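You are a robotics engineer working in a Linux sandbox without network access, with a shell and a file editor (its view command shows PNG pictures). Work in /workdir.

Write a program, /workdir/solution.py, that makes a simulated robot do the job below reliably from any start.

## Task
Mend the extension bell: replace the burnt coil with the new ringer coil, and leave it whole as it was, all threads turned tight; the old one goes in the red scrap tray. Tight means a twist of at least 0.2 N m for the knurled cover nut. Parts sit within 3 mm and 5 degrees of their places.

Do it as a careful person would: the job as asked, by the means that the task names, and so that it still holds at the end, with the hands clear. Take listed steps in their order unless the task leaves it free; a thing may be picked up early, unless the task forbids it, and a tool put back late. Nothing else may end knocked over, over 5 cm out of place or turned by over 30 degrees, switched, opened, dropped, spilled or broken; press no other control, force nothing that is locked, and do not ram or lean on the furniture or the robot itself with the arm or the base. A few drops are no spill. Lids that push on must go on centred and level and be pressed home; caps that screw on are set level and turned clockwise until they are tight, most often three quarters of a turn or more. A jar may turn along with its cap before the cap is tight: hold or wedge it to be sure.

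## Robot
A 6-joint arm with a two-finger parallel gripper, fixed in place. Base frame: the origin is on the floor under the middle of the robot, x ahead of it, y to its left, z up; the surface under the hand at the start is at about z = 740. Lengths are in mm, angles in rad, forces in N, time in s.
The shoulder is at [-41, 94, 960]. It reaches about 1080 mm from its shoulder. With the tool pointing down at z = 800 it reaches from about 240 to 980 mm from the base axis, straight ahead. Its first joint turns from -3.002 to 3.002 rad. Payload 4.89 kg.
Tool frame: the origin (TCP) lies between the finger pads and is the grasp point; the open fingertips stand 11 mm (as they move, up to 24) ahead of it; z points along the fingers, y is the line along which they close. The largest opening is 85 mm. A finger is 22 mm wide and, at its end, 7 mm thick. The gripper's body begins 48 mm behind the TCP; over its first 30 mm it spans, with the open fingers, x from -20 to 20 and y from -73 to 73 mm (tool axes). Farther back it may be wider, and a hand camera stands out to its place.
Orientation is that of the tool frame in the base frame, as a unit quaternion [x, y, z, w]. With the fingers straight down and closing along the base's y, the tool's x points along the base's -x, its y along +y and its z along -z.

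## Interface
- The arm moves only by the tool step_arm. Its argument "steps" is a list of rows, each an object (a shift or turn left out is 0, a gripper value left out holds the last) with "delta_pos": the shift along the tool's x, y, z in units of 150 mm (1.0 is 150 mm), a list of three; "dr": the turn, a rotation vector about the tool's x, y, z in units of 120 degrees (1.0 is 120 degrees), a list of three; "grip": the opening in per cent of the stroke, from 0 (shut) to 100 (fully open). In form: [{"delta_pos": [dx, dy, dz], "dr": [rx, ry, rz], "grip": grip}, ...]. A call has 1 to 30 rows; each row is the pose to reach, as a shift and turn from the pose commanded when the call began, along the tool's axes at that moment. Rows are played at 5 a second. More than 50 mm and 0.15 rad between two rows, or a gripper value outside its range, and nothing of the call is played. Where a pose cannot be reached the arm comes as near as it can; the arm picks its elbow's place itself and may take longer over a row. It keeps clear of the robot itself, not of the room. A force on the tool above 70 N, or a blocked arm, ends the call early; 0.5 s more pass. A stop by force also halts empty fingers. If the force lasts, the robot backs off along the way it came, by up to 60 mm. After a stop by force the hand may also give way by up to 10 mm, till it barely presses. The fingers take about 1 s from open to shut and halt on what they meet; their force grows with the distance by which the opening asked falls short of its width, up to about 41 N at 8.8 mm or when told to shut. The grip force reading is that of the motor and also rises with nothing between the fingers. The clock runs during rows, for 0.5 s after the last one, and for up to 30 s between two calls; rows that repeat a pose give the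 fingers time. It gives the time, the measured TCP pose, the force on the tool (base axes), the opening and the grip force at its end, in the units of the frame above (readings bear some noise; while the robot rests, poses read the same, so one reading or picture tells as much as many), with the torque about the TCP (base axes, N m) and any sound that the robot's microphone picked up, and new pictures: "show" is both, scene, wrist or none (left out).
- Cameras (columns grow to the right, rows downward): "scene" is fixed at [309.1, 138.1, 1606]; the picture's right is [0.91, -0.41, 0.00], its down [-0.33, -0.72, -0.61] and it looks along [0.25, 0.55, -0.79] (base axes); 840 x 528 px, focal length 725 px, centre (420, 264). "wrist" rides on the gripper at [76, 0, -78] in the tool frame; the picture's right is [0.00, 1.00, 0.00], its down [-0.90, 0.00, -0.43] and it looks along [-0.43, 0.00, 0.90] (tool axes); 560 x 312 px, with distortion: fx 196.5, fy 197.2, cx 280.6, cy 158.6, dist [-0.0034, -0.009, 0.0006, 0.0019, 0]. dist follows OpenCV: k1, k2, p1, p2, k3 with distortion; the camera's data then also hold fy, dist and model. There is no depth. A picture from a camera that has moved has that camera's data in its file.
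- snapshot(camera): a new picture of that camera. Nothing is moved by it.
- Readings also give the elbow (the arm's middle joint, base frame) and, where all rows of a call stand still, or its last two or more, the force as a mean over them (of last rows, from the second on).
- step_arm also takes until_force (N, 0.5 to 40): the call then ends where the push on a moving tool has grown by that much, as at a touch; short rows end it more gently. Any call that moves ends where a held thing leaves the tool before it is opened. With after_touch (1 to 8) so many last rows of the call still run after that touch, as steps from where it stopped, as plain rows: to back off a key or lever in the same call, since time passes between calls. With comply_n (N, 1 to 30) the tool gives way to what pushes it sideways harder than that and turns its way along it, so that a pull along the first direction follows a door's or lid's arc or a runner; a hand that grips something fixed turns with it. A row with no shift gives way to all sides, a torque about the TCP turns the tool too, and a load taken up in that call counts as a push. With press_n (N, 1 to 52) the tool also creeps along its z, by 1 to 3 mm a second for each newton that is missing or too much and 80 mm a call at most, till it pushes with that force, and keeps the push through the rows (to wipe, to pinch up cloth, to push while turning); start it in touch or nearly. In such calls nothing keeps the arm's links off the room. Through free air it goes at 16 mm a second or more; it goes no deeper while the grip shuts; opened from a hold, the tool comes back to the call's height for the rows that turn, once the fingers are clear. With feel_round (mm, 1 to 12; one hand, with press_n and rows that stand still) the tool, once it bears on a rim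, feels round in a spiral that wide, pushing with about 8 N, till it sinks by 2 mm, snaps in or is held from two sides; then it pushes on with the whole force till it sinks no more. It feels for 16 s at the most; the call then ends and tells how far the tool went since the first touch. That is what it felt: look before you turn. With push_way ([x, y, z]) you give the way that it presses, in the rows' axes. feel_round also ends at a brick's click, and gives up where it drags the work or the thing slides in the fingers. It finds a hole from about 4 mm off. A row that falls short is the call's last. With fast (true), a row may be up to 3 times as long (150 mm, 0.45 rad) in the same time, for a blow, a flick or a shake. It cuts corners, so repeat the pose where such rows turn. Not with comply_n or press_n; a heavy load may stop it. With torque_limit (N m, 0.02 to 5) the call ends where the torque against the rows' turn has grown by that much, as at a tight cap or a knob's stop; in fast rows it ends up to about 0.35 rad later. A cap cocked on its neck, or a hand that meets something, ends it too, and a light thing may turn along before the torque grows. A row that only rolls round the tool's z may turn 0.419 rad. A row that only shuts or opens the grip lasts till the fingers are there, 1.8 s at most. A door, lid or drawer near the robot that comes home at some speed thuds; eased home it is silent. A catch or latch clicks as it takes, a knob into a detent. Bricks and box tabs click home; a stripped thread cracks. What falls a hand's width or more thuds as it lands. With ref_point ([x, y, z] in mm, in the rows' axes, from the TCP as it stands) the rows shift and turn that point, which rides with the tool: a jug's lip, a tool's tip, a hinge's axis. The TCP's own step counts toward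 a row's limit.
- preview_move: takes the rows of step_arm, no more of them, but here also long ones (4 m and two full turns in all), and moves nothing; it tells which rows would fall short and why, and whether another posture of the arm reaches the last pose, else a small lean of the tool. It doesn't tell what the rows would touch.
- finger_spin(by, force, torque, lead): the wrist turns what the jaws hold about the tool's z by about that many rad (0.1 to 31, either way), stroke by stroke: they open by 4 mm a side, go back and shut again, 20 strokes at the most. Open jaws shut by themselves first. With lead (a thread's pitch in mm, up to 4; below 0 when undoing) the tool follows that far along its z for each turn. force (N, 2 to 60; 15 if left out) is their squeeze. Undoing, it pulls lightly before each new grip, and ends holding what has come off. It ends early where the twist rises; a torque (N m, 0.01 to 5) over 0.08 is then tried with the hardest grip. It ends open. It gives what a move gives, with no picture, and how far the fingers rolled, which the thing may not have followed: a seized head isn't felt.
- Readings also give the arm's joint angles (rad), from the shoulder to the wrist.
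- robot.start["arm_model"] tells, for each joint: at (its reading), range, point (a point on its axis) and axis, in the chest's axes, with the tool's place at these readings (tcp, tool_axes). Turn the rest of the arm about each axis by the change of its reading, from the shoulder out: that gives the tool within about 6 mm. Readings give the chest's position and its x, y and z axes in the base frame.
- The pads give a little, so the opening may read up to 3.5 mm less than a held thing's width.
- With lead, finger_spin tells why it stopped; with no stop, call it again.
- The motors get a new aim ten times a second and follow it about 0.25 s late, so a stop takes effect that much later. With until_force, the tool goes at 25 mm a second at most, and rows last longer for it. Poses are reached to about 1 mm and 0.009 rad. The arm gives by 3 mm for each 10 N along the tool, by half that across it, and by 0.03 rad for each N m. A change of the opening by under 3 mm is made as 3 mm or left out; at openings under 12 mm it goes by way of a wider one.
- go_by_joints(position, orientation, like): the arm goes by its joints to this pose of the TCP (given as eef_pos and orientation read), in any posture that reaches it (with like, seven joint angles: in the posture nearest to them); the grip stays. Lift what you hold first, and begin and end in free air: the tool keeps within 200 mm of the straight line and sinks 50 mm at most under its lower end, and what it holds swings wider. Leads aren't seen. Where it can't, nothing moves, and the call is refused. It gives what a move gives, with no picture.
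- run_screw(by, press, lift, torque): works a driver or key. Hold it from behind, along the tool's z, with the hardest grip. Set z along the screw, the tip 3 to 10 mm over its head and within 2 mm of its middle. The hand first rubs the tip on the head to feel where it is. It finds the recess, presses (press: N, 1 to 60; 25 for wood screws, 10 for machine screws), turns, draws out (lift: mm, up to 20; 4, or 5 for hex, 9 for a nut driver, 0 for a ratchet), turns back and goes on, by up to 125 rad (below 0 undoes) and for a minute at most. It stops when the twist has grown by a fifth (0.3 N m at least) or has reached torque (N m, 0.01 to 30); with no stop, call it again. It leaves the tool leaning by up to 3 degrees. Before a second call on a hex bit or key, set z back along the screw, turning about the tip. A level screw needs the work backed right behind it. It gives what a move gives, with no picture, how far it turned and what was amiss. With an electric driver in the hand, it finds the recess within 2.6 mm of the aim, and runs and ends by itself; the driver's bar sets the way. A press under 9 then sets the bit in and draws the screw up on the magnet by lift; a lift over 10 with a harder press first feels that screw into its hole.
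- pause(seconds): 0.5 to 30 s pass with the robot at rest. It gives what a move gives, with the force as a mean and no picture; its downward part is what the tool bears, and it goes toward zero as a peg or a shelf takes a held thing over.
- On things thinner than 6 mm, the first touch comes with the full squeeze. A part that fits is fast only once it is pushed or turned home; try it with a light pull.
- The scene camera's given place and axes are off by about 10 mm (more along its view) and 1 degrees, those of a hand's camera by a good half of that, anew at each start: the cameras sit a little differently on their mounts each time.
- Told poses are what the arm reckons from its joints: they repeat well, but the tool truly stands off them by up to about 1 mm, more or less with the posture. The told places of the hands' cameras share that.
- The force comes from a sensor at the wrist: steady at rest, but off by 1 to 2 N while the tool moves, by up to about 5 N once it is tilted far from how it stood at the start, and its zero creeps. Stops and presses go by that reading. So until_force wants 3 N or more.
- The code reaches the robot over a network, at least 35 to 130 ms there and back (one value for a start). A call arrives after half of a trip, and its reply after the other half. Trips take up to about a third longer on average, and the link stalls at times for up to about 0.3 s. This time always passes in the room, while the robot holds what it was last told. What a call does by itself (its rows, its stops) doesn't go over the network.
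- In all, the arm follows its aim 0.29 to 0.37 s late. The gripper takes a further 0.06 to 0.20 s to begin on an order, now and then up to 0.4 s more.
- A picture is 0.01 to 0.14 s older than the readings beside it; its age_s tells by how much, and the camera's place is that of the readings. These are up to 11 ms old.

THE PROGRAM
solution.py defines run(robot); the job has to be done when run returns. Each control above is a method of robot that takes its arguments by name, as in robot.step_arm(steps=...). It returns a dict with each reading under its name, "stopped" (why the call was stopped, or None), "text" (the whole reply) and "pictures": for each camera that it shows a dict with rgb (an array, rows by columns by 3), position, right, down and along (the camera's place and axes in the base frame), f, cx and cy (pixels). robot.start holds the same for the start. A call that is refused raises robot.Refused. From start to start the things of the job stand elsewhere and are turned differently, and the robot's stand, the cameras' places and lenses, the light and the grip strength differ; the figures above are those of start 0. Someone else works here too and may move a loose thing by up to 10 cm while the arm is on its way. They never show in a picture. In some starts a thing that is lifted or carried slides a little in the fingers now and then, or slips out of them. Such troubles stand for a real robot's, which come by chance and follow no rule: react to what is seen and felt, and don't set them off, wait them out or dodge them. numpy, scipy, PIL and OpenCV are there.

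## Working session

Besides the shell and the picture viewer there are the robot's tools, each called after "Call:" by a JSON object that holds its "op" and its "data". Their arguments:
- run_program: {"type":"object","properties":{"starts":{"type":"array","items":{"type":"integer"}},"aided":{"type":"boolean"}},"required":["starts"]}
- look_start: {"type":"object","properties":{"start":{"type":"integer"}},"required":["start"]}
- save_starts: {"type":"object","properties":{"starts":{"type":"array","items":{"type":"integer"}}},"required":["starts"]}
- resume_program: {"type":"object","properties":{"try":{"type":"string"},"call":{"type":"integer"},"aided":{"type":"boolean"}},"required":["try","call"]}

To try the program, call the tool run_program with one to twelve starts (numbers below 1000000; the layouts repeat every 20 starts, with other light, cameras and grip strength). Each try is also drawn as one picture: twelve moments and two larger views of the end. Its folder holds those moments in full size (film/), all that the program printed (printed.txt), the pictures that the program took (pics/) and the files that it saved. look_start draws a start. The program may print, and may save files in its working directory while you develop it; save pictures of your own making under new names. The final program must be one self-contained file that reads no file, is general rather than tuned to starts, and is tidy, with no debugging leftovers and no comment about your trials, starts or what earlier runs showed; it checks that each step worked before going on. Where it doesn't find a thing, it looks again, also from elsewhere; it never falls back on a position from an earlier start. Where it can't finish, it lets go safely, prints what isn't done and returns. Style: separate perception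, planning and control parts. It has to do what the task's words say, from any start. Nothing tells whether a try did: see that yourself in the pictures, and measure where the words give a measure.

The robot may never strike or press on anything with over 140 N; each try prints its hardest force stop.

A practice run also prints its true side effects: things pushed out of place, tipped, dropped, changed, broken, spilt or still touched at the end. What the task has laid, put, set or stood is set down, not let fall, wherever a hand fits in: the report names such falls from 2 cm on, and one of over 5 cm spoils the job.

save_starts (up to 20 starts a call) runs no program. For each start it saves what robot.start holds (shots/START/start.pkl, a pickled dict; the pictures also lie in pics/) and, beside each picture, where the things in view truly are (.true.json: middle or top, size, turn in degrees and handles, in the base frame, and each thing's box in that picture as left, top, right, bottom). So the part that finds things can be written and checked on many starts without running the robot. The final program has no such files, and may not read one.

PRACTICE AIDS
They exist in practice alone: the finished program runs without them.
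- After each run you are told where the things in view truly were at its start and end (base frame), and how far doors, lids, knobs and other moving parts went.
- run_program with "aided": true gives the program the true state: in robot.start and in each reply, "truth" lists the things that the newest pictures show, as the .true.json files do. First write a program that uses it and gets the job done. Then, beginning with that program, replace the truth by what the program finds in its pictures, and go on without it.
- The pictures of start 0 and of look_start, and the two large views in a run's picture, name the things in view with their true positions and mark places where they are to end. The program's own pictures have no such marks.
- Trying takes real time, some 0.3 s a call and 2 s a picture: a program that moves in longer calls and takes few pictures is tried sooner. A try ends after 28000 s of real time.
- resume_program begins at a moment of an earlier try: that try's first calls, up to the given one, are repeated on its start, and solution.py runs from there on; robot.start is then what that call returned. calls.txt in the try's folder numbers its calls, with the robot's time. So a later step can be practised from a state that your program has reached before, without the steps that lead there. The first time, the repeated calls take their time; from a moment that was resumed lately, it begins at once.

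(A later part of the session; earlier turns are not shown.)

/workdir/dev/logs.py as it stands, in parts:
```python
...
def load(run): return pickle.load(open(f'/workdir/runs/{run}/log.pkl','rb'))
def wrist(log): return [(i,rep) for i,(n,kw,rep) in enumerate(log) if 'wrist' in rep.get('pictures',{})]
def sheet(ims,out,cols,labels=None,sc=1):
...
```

```bash
cd /workdir; ls; ls dev runs; cat dev/x_lib.py; cat dev/e6.py; cat dev/rec.py; cat dev/logs.py
```

```text
dev
pics
runs
shots
solution.py
start0
dev:
e1.py
e2.py
e3.py
e4.py
e5.py
e6.py
events.py
logs.py
mont.py
rec.py
x_lib.py

runs:
002_start2
003_start2
004_start2
005_start2
005_start9
006_start9
007_start1
007_start2
007_start6
007_start9
008_start0
008_start11
008_start12
008_start15
008_start17
008_start18
008_start19
008_start3
008_start4
008_start5
008_start7
008_start8
import numpy as np, math, pickle
from scipy.spatial.transform import Rotation as Rot, Slerp

def down(yaw):
    """tool pointing down, tool x along heading yaw"""
    c,s=math.cos(yaw),math.sin(yaw)
    return np.array([[c,s,0],[s,-c,0],[0,0,-1.]])

class Arm:
    def __init__(s,robot):
        s.r=robot; s.take(robot.start); s.sync(); s.grip=None; s.n=0
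    def take(s,rep):
        s.rep=rep; s.p=np.array(rep['eef_pos'],float); s.R=Rot.from_quat(rep['orientation']).as_matrix()
        s.f=np.array(rep['force']); s.w=rep['gripper_width']; return rep
    def sync(s):
        s.cp=s.p.copy(); s.cR=s.R.copy()
    def log(s,tag):
        r=s.rep
        print(f"{tag}: t={r['t']} p={r['eef_pos']} cmd={np.round(s.cp,1)} yaw={math.degrees(math.atan2(s.R[1,0],s.R[0,0])):.1f} F={r['force']} T={r['ft_torque']} w={r['gripper_width']} g={r['grasp_force']} j6={r['joint angles'][-1]} stop={r['stopped']}")
    def rows(s,poses,grip=None):
        out=[]
        for p,R in poses:
            row={'delta_pos':list(map(float,s.cR.T@(p-s.cp)/150)),'dr':list(map(float,Rot.from_matrix(s.cR.T@R).as_rotvec()/(2*math.pi/3)))}
            if grip is not None: row['grip']=float(grip)
            out.append(row)
        return out
    def move(s,p=None,R=None,step=40,astep=0.14,grip=None,hold=0,tag='move',**kw):
        p=s.cp.copy() if p is None else np.array(p,float); R=s.cR.copy() if R is None else R
        rv=Rot.from_matrix(s.cR.T@R).as_rotvec()
        n=max(1,math.ceil(np.linalg.norm(p-s.cp)/step),math.ceil(np.linalg.norm(rv)/astep))
        poses=[(s.cp+(p-s.cp)*k/n,s.cR@Rot.from_rotvec(rv*k/n).as_matrix()) for k in range(1,n+1)]+[(p,R)]*hold
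        while poses:
            ch,poses=poses[:30],poses[30:]
            k=dict(kw)
            if poses: k.pop('show',None)
            s.take(s.r.step_arm(steps=s.rows(ch,grip),**k))
            s.cp,s.cR=ch[-1]
            if s.rep['stopped']:
                s.sync(); break
        s.log(tag); return s.rep
    def truth(s,name):
        for t in s.rep.get('truth',[]) if not isinstance(s.rep.get('truth'),dict) else s.rep['truth'].get('things',[]):
            if t['name']==name: return t
def rolls(a,ang,dz,grip=None,per=0.4,**kw):
    n=max(1,math.ceil(abs(ang)/per))
    poses=[(a.cp+[0,0,dz*k/n],a.cR@Rot.from_rotvec([0,0,ang*k/n]).as_matrix()) for k in range(1,n+1)]
    rows=[{'delta_pos':[0,0,-dz*k/n/150],'dr':[0,0,ang*k/n/(2*math.pi/3)]} for k in range(1,n+1)]
    a.take(a.r.step_arm(steps=rows,**kw)); a.cp,a.cR=poses[-1]
    if a.rep['stopped']: a.sync()
    a.log('roll')
def tr(a,*names):
    for t in a.rep['truth']:
        if t['name'] in names: print('   ',t['name'],t.get('centre'),t['yaw'],t.get('tilt'))
def Z(p,z): return np.array([p[0],p[1],z],float)
class Lost(Exception): pass
def run(robot):
    a=Arm(robot); known={}
    take0=a.take
    def take(rep):
        take0(rep)
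        for t in rep['truth']:
            n=t['name']
            if n=='ringer coil':
                b=known.get('bell base')
                if b is not None and t['centre'][2]==772 and t['tilt']<3 and 'burnt coil' in known and known.get('side') is not None and (np.array(t['centre'])-b['centre'])@ex()*known['side']<0: n='good coil'
                elif b is not None and t['centre'][2]==772 and known.get('side') is None: n='good coil'
            o=known.get(n)
            if o is not None and n in('bell base','red scrap tray') and np.linalg.norm(np.array(o.get('centre',o.get('top')))-t.get('centre',t.get('top')))>4: print('EVENT moved',n,o,t)
            known[n]=t
        return rep
    a.take=take; take(robot.start)
    yaw=lambda: math.radians(known['bell base']['yaw'])
    ex=lambda: np.array([math.cos(yaw()),math.sin(yaw()),0]); ey=lambda: np.array([-ex()[1],ex()[0],0])
    C=lambda n: np.array(known[n].get('centre',known[n].get('top')),float)
    stud=lambda: C('bell base')-41.2*ey()
    def best(y):
        j=lambda h:(math.atan2(a.cp[1],a.cp[0]-60)-0.2-h+math.pi+math.pi)%(2*math.pi)-math.pi
        return y if abs(j(y))<abs(j(y+math.pi)) else y+math.pi
    def turn(h):
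        j=a.rep['joint angles']; cur=math.atan2(a.R[1,0],a.R[0,0]); d=(cur-h+math.pi)%(2*math.pi)-math.pi
        if abs(j[-1]+d)>2.9: d-=math.copysign(2*math.pi,d)
        if abs(d)>0.3: rolls(a,d,0)
        a.cR=a.cR; 
    a.move(C('bell base')+[0,0,200],show='wrist',hold=1)
    h0=best(yaw()); mid=h0-math.pi/2 if h0==yaw() else h0+math.pi/2
    for h,z in ((0,150),(0,70),(-1.3,70),(1.3,100),(1.3,60)):
        c=(C('bell base')+stud())/2; c[2]=810+z
        hh=math.atan2(c[1],c[0])+math.pi+h
        turn(hh); a.move(c,down(hh),show='wrist',hold=1)
    h0=best(yaw()); H=down(h0); turn(h0)
    def chk():
        if a.rep['stopped'] and 'left the tool' in a.rep['stopped'] or a.w<5: raise Lost()
    def unscrew():
        nut=C('knurled cover nut')
        a.move(Z(nut,845),H,show='wrist',hold=1,grip=48)
        a.move(Z(nut,nut[2]+17.5),step=3,until_force=4,show='wrist')
        for k in range(10):
            rolls(a,2.85-a.rep['joint angles'][-1],0)
            a.move(grip=0,tag='shut')
            rolls(a,-5.7,0.9)
            if a.cp[2]>833:
                a.move(a.cp+[0,0,2],hold=2,tag='pull')
                if a.f[2]>-2.5: break
                a.move(a.cp+[0,0,-2])
            a.move(grip=48,tag='open')
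        a.move(a.cp+[0,0,15],step=3,until_force=8,show='wrist'); tr(a,'knurled cover nut'); chk()
    def survey(name):
        p=a.p.copy(); print('EVENT lost',name,'at',p,a.rep['t'])
        a.move(Z(p,max(p[2],880)),grip=100,show='both'); tr(a,name); p=C(name)
        cur=math.atan2(a.R[1,0],a.R[0,0]); s=-np.sign(a.rep['joint angles'][-1])
        for d in (1.2,2.4): turn(cur-s*d); a.move(Z(p,870),down(cur-s*d),show='wrist',hold=1)
        turn(h0); print('EVENT lies',known[name])
    new=C('ringer coil')
    def spot(cands):
        return max(cands,key=lambda p:min(np.linalg.norm((p-C('ringer coil'))[:2]),np.linalg.norm((p-C('red scrap tray'))[:2])-50,110)+p[0]*0.001)
    pn=spot([stud()+ex()*s*135+ey()*10 for s in(1,-1)]); pc=stud()-ey()*90; py=spot([stud()+ex()*s*140-ey()*60 for s in(1,-1)])
    def put(p,zc,name,grip,f=4):
        turn(h0); chk(); a.move(Z(p,a.cp[2]),H,show='wrist'); chk(); a.move(Z(p,zc+10),show='wrist'); chk(); tr(a,name)
        a.move(Z(p,zc-8),step=2,until_force=f,tag='put '+name,show='wrist'); tr(a,name); chk()
        a.move(grip=grip); a.move(Z(p,zc+45),show='wrist',hold=1); tr(a,name)
    def pick(dz,name,grip,up,anyyaw=False):
        a.move(Z(a.cp,max(870,a.cp[2])))
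        p=C(name); a.move(Z(p,870),grip=grip,show='wrist',hold=1)
        if np.linalg.norm(C(name)-p)>4: print('EVENT moved',name,p,C(name))
        p=C(name); z=p[2]+dz
        if known[name]['tilt']>30 and known[name]['tilt']<150: raise SystemExit
        h=h0 if anyyaw else min((math.radians(known[name]['yaw'])+k*math.pi for k in range(-3,4)),key=lambda v:abs(v-h0))
        if abs(h-h0)<0.02: h=h0
        a.move(Z(p,870),down(h)); a.move(Z(p,z+40),show='wrist',hold=1)
        a.move(Z(p,z),step=10,until_force=6,hold=1); a.move(grip=0,show='wrist',tag='grip '+name); tr(a,name,'bell base'); chk()
        a.move(Z(p,up),step=8,until_force=10,show='wrist',tag='lift'); tr(a,name,'bell base'); chk()
    def fit(pf,z,top,name,grip):
        p=pf(); a.move(Z(p,top+30),down(best(yaw())),hold=1,show='wrist'); chk(); p=pf(); a.move(Z(p,top+4),show='wrist',hold=1); tr(a,name); chk()
        a.move(Z(p,z-3),step=3,until_force=4,tag='fit '+name,show='wrist'); tr(a,name,'bell base'); chk()
        if a.p[2]>z+2.5:
            a.take(robot.step_arm(steps=[{}]*3,press_n=8,feel_round=3,show='wrist')); a.sync(); a.log('feel'); print(a.rep['text'][-200:]); tr(a,name,'bell base')
            a.move(Z(a.cp,z-3),step=3,until_force=4,tag='fit2 '+name,show='wrist'); tr(a,name,'bell base')
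        if grip:
            a.move(grip=grip); a.move(Z(p,860),show='wrist',hold=1); tr(a,name)
    def job(name,f):
        for k in range(3):
            try: return f(k)
            except Lost: survey(name)
        raise SystemExit
    try:
        N='knurled cover nut'
        job(N,lambda k:((unscrew() if k==0 else pick(17.5,N,48,850,True)),put(pn,765,N,48)))
        job('coil cover',lambda k:(pick(24.5,'coil cover',85,872),put(pc,789,'coil cover',80)))
        job('yoke bar',lambda k:(pick(21.5,'yoke bar',45,848),put(py,765.5,'yoke bar',42)))
        known['side']=np.sign((C('burnt coil')-stud())@ex()); print('EVENT side',known['side'])
        job('burnt coil',lambda k:(pick(20,'burnt coil',52,845,True),put(C('red scrap tray'),780,'burnt coil',52)))
        job('ringer coil',lambda k:(pick(20,'ringer coil',60,860,True),fit(lambda:stud()+27*known['side']*ex(),792,832,'ringer coil',52)))
        job('yoke bar',lambda k:(pick(21.5,'yoke bar',45,865),fit(stud,813.5,839.5,'yoke bar',42)))
        job('coil cover',lambda k:(pick(24.5,'coil cover',85,880),fit(stud,802,852,'coil cover',80)))
        job(N,lambda k:(pick(17.5,N,48,865,True),fit(stud,833.5,839,N,0)))
    except SystemExit: return
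    a.move(a.cp+[0,0,-1.0],tag='preload')
    for k in range(10):
        rolls(a,2.85-a.rep['joint angles'][-1],-(2.85-a.rep['joint angles'][-1])/6.283,per=0.2,torque_limit=0.12,show='wrist'); tr(a,'knurled cover nut','bell base')
        if a.rep['stopped']: break
        a.move(grip=48); rolls(a,-5.7,0); a.move(grip=0)
    if a.rep['joint angles'][-1]>2: a.move(grip=48); rolls(a,-2,0); a.move(grip=0)
    for k in range(6):
        rolls(a,0.1,0,per=0.05,show='wrist'); tr(a,'knurled cover nut','bell base')
        if abs(a.rep['ft_torque'][2])>0.33: break
    a.move(grip=48); a.move(Z(a.cp,900),show='both')


# ---- practice-only recorder ----
import pickle as _pk, zlib as _zl
class _Rec:
    def __init__(s,robot):
        s._r=robot; s.start=robot.start; s.Refused=robot.Refused; s.log=[('start',{},robot.start)]
    def __getattr__(s,name):
        f=getattr(s._r,name)
        def g(**kw):
            rep=f(**kw); s.log.append((name,kw,rep)); return rep
        return g
_run=run
def run(robot):
    r=_Rec(robot)
    try: _run(r)
    finally:
        open('log.pkl','wb').write(_pk.dumps(r.log))
import pickle, numpy as np
from PIL import Image, ImageDraw
def load(run): return pickle.load(open(f'/workdir/runs/{run}/log.pkl','rb'))
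def wrist(log): return [(i,rep) for i,(n,kw,rep) in enumerate(log) if 'wrist' in rep.get('pictures',{})]
def sheet(ims,out,cols,labels=None,sc=1):
    ims=[Image.fromarray(np.ascontiguousarray(i)) for i in ims]
    ims=[i.resize((int(i.width*sc),int(i.height*sc)),Image.BICUBIC) for i in ims]
    w=max(i.width for i in ims);h=max(i.height for i in ims)
    W=Image.new('RGB',(w*cols,h*((len(ims)+cols-1)//cols))); d=ImageDraw.Draw(W)
    for k,i in enumerate(ims):
        W.paste(i,((k%cols)*w,(k//cols)*h))
        if labels: d.text(((k%cols)*w+3,(k//cols)*h+3),str(labels[k]),fill=(0,255,0))
    W.save(out)
```

View /workdir/start0/pics/000_scene.png

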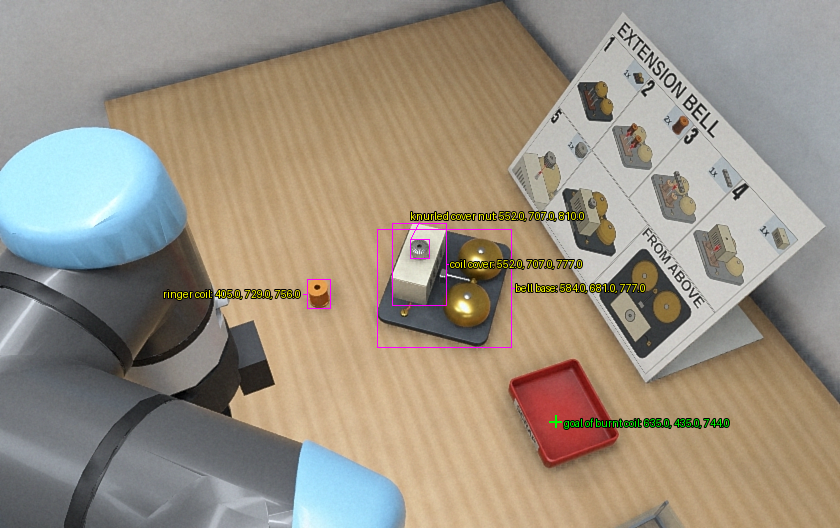

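View /workdir/start0/pics/000_wrist.png

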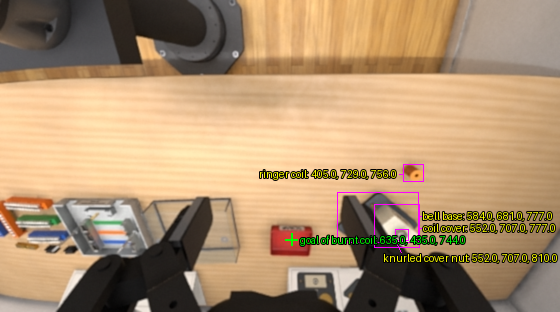

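```bash
cd /workdir/dev; cat > v1.py <<'E'
import sys
from logs import *
log=load(sys.argv[1]); W=wrist(log)
a,b=int(sys.argv[2]),int(sys.argv[3]); cols=int(sys.argv[4]); sc=float(sys.argv[5])
ims=[r['pictures']['wrist']['rgb'] for i,r in W[a:b]]
lab=[f"{k+a} c{i} z={r['eef_pos'][2]:.0f} w={r['gripper_width']:.0f}" for k,(i,r) in enumerate(W[a:b])]
sheet(ims,'/workdir/pics/v.png',cols,lab,sc)
print(len(W))
E
python3 v1.py 008_start5 0 20 4 0.9
```

```text
87
```

View /workdir/pics/v.png

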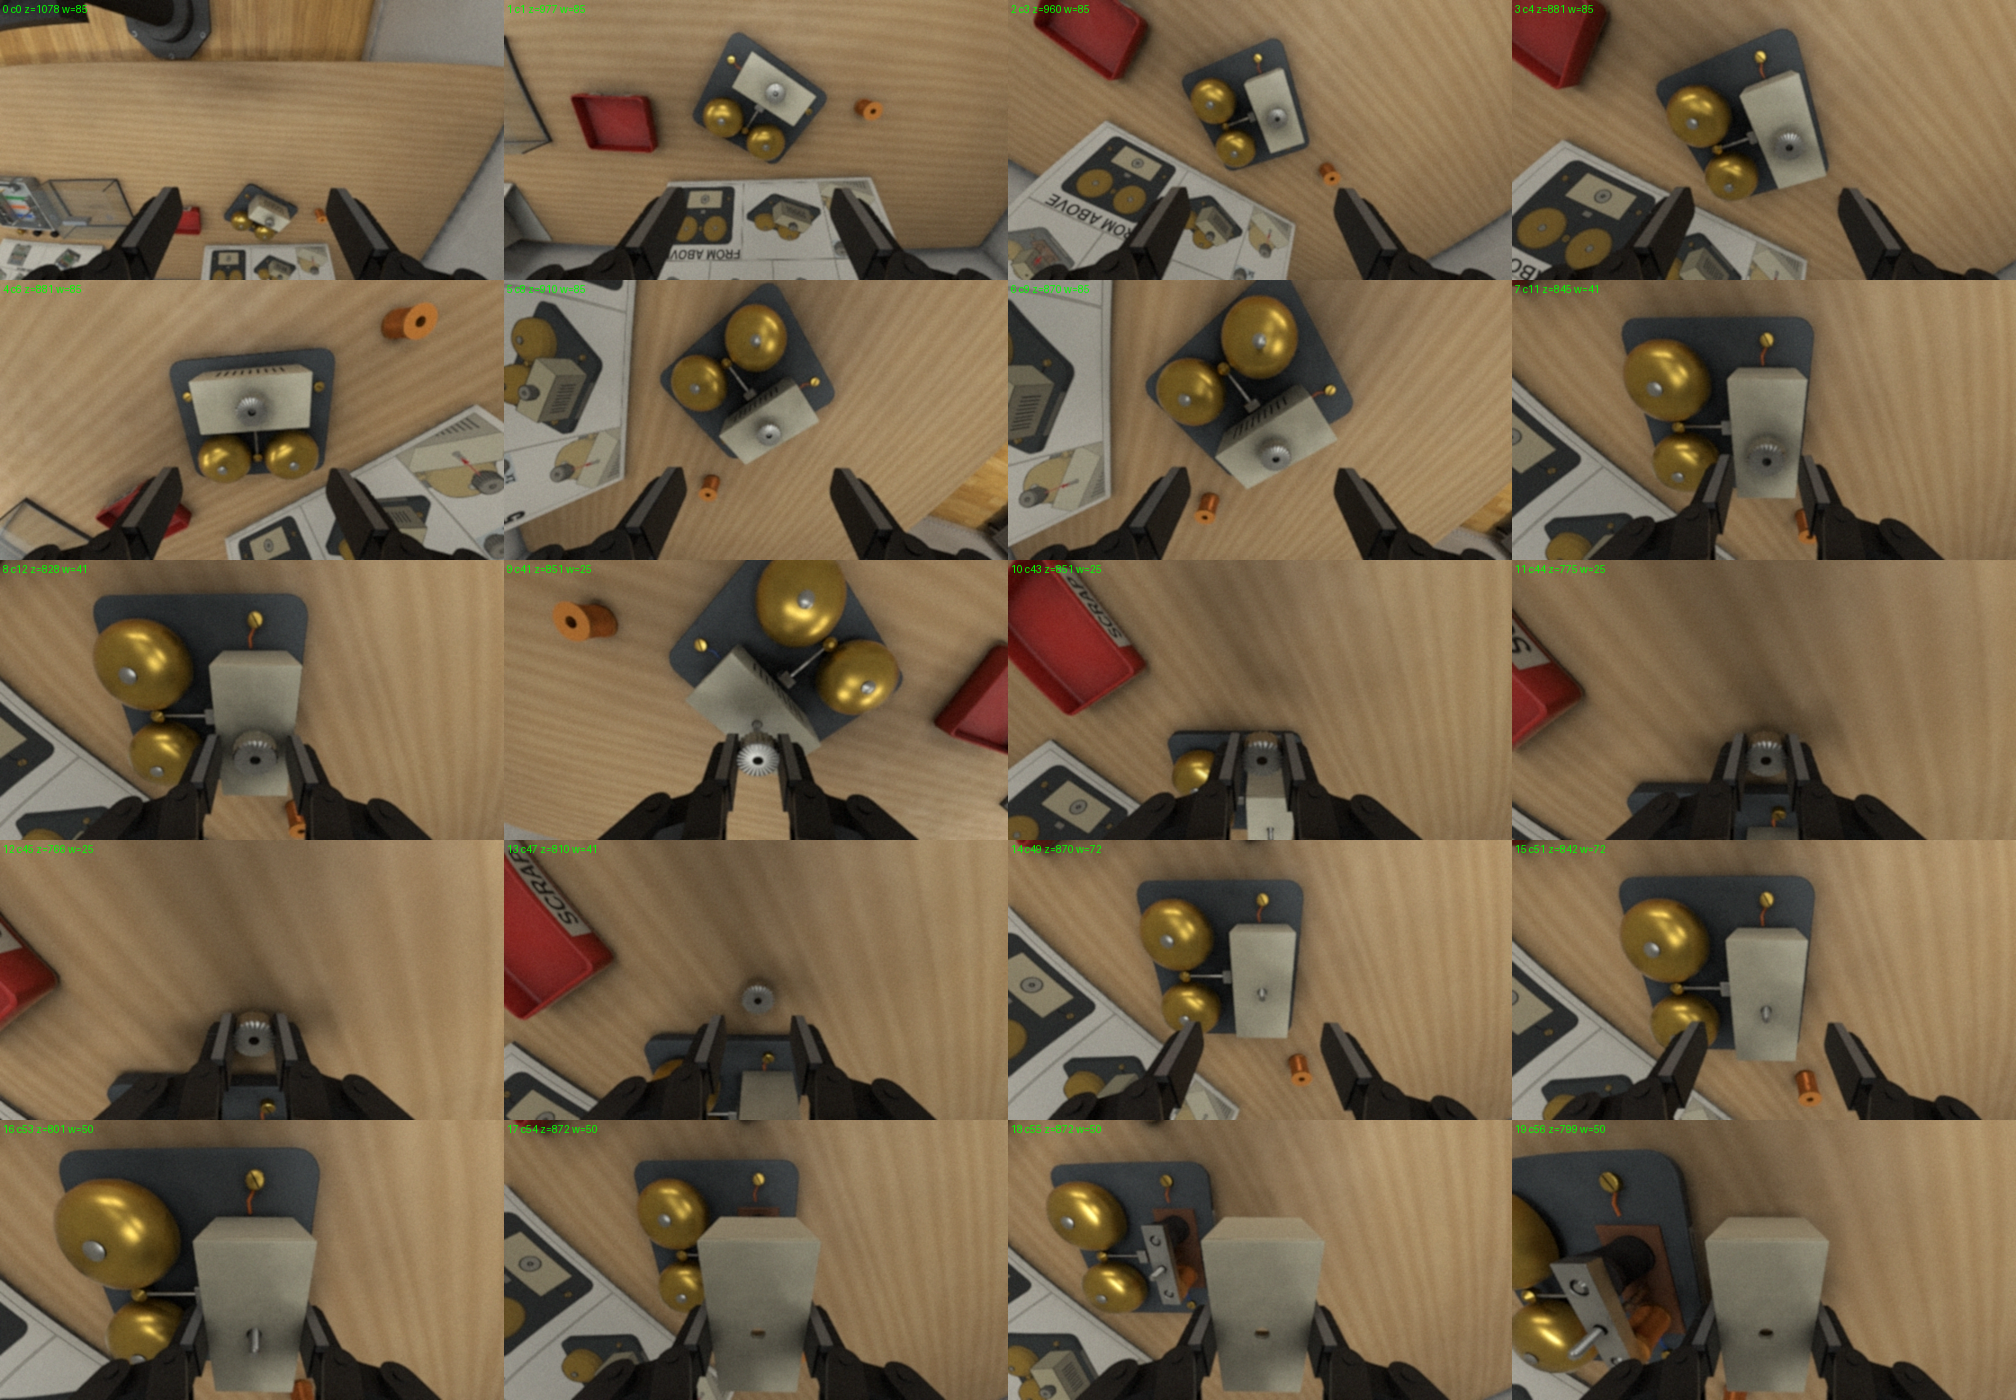

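```bash
cd /workdir/dev; python3 v1.py 008_start5 20 44 4 0.9; cp ../pics/v.png ../pics/v_a.png; python3 v1.py 008_start5 44 72 4 0.9
```

```text
87
87
```

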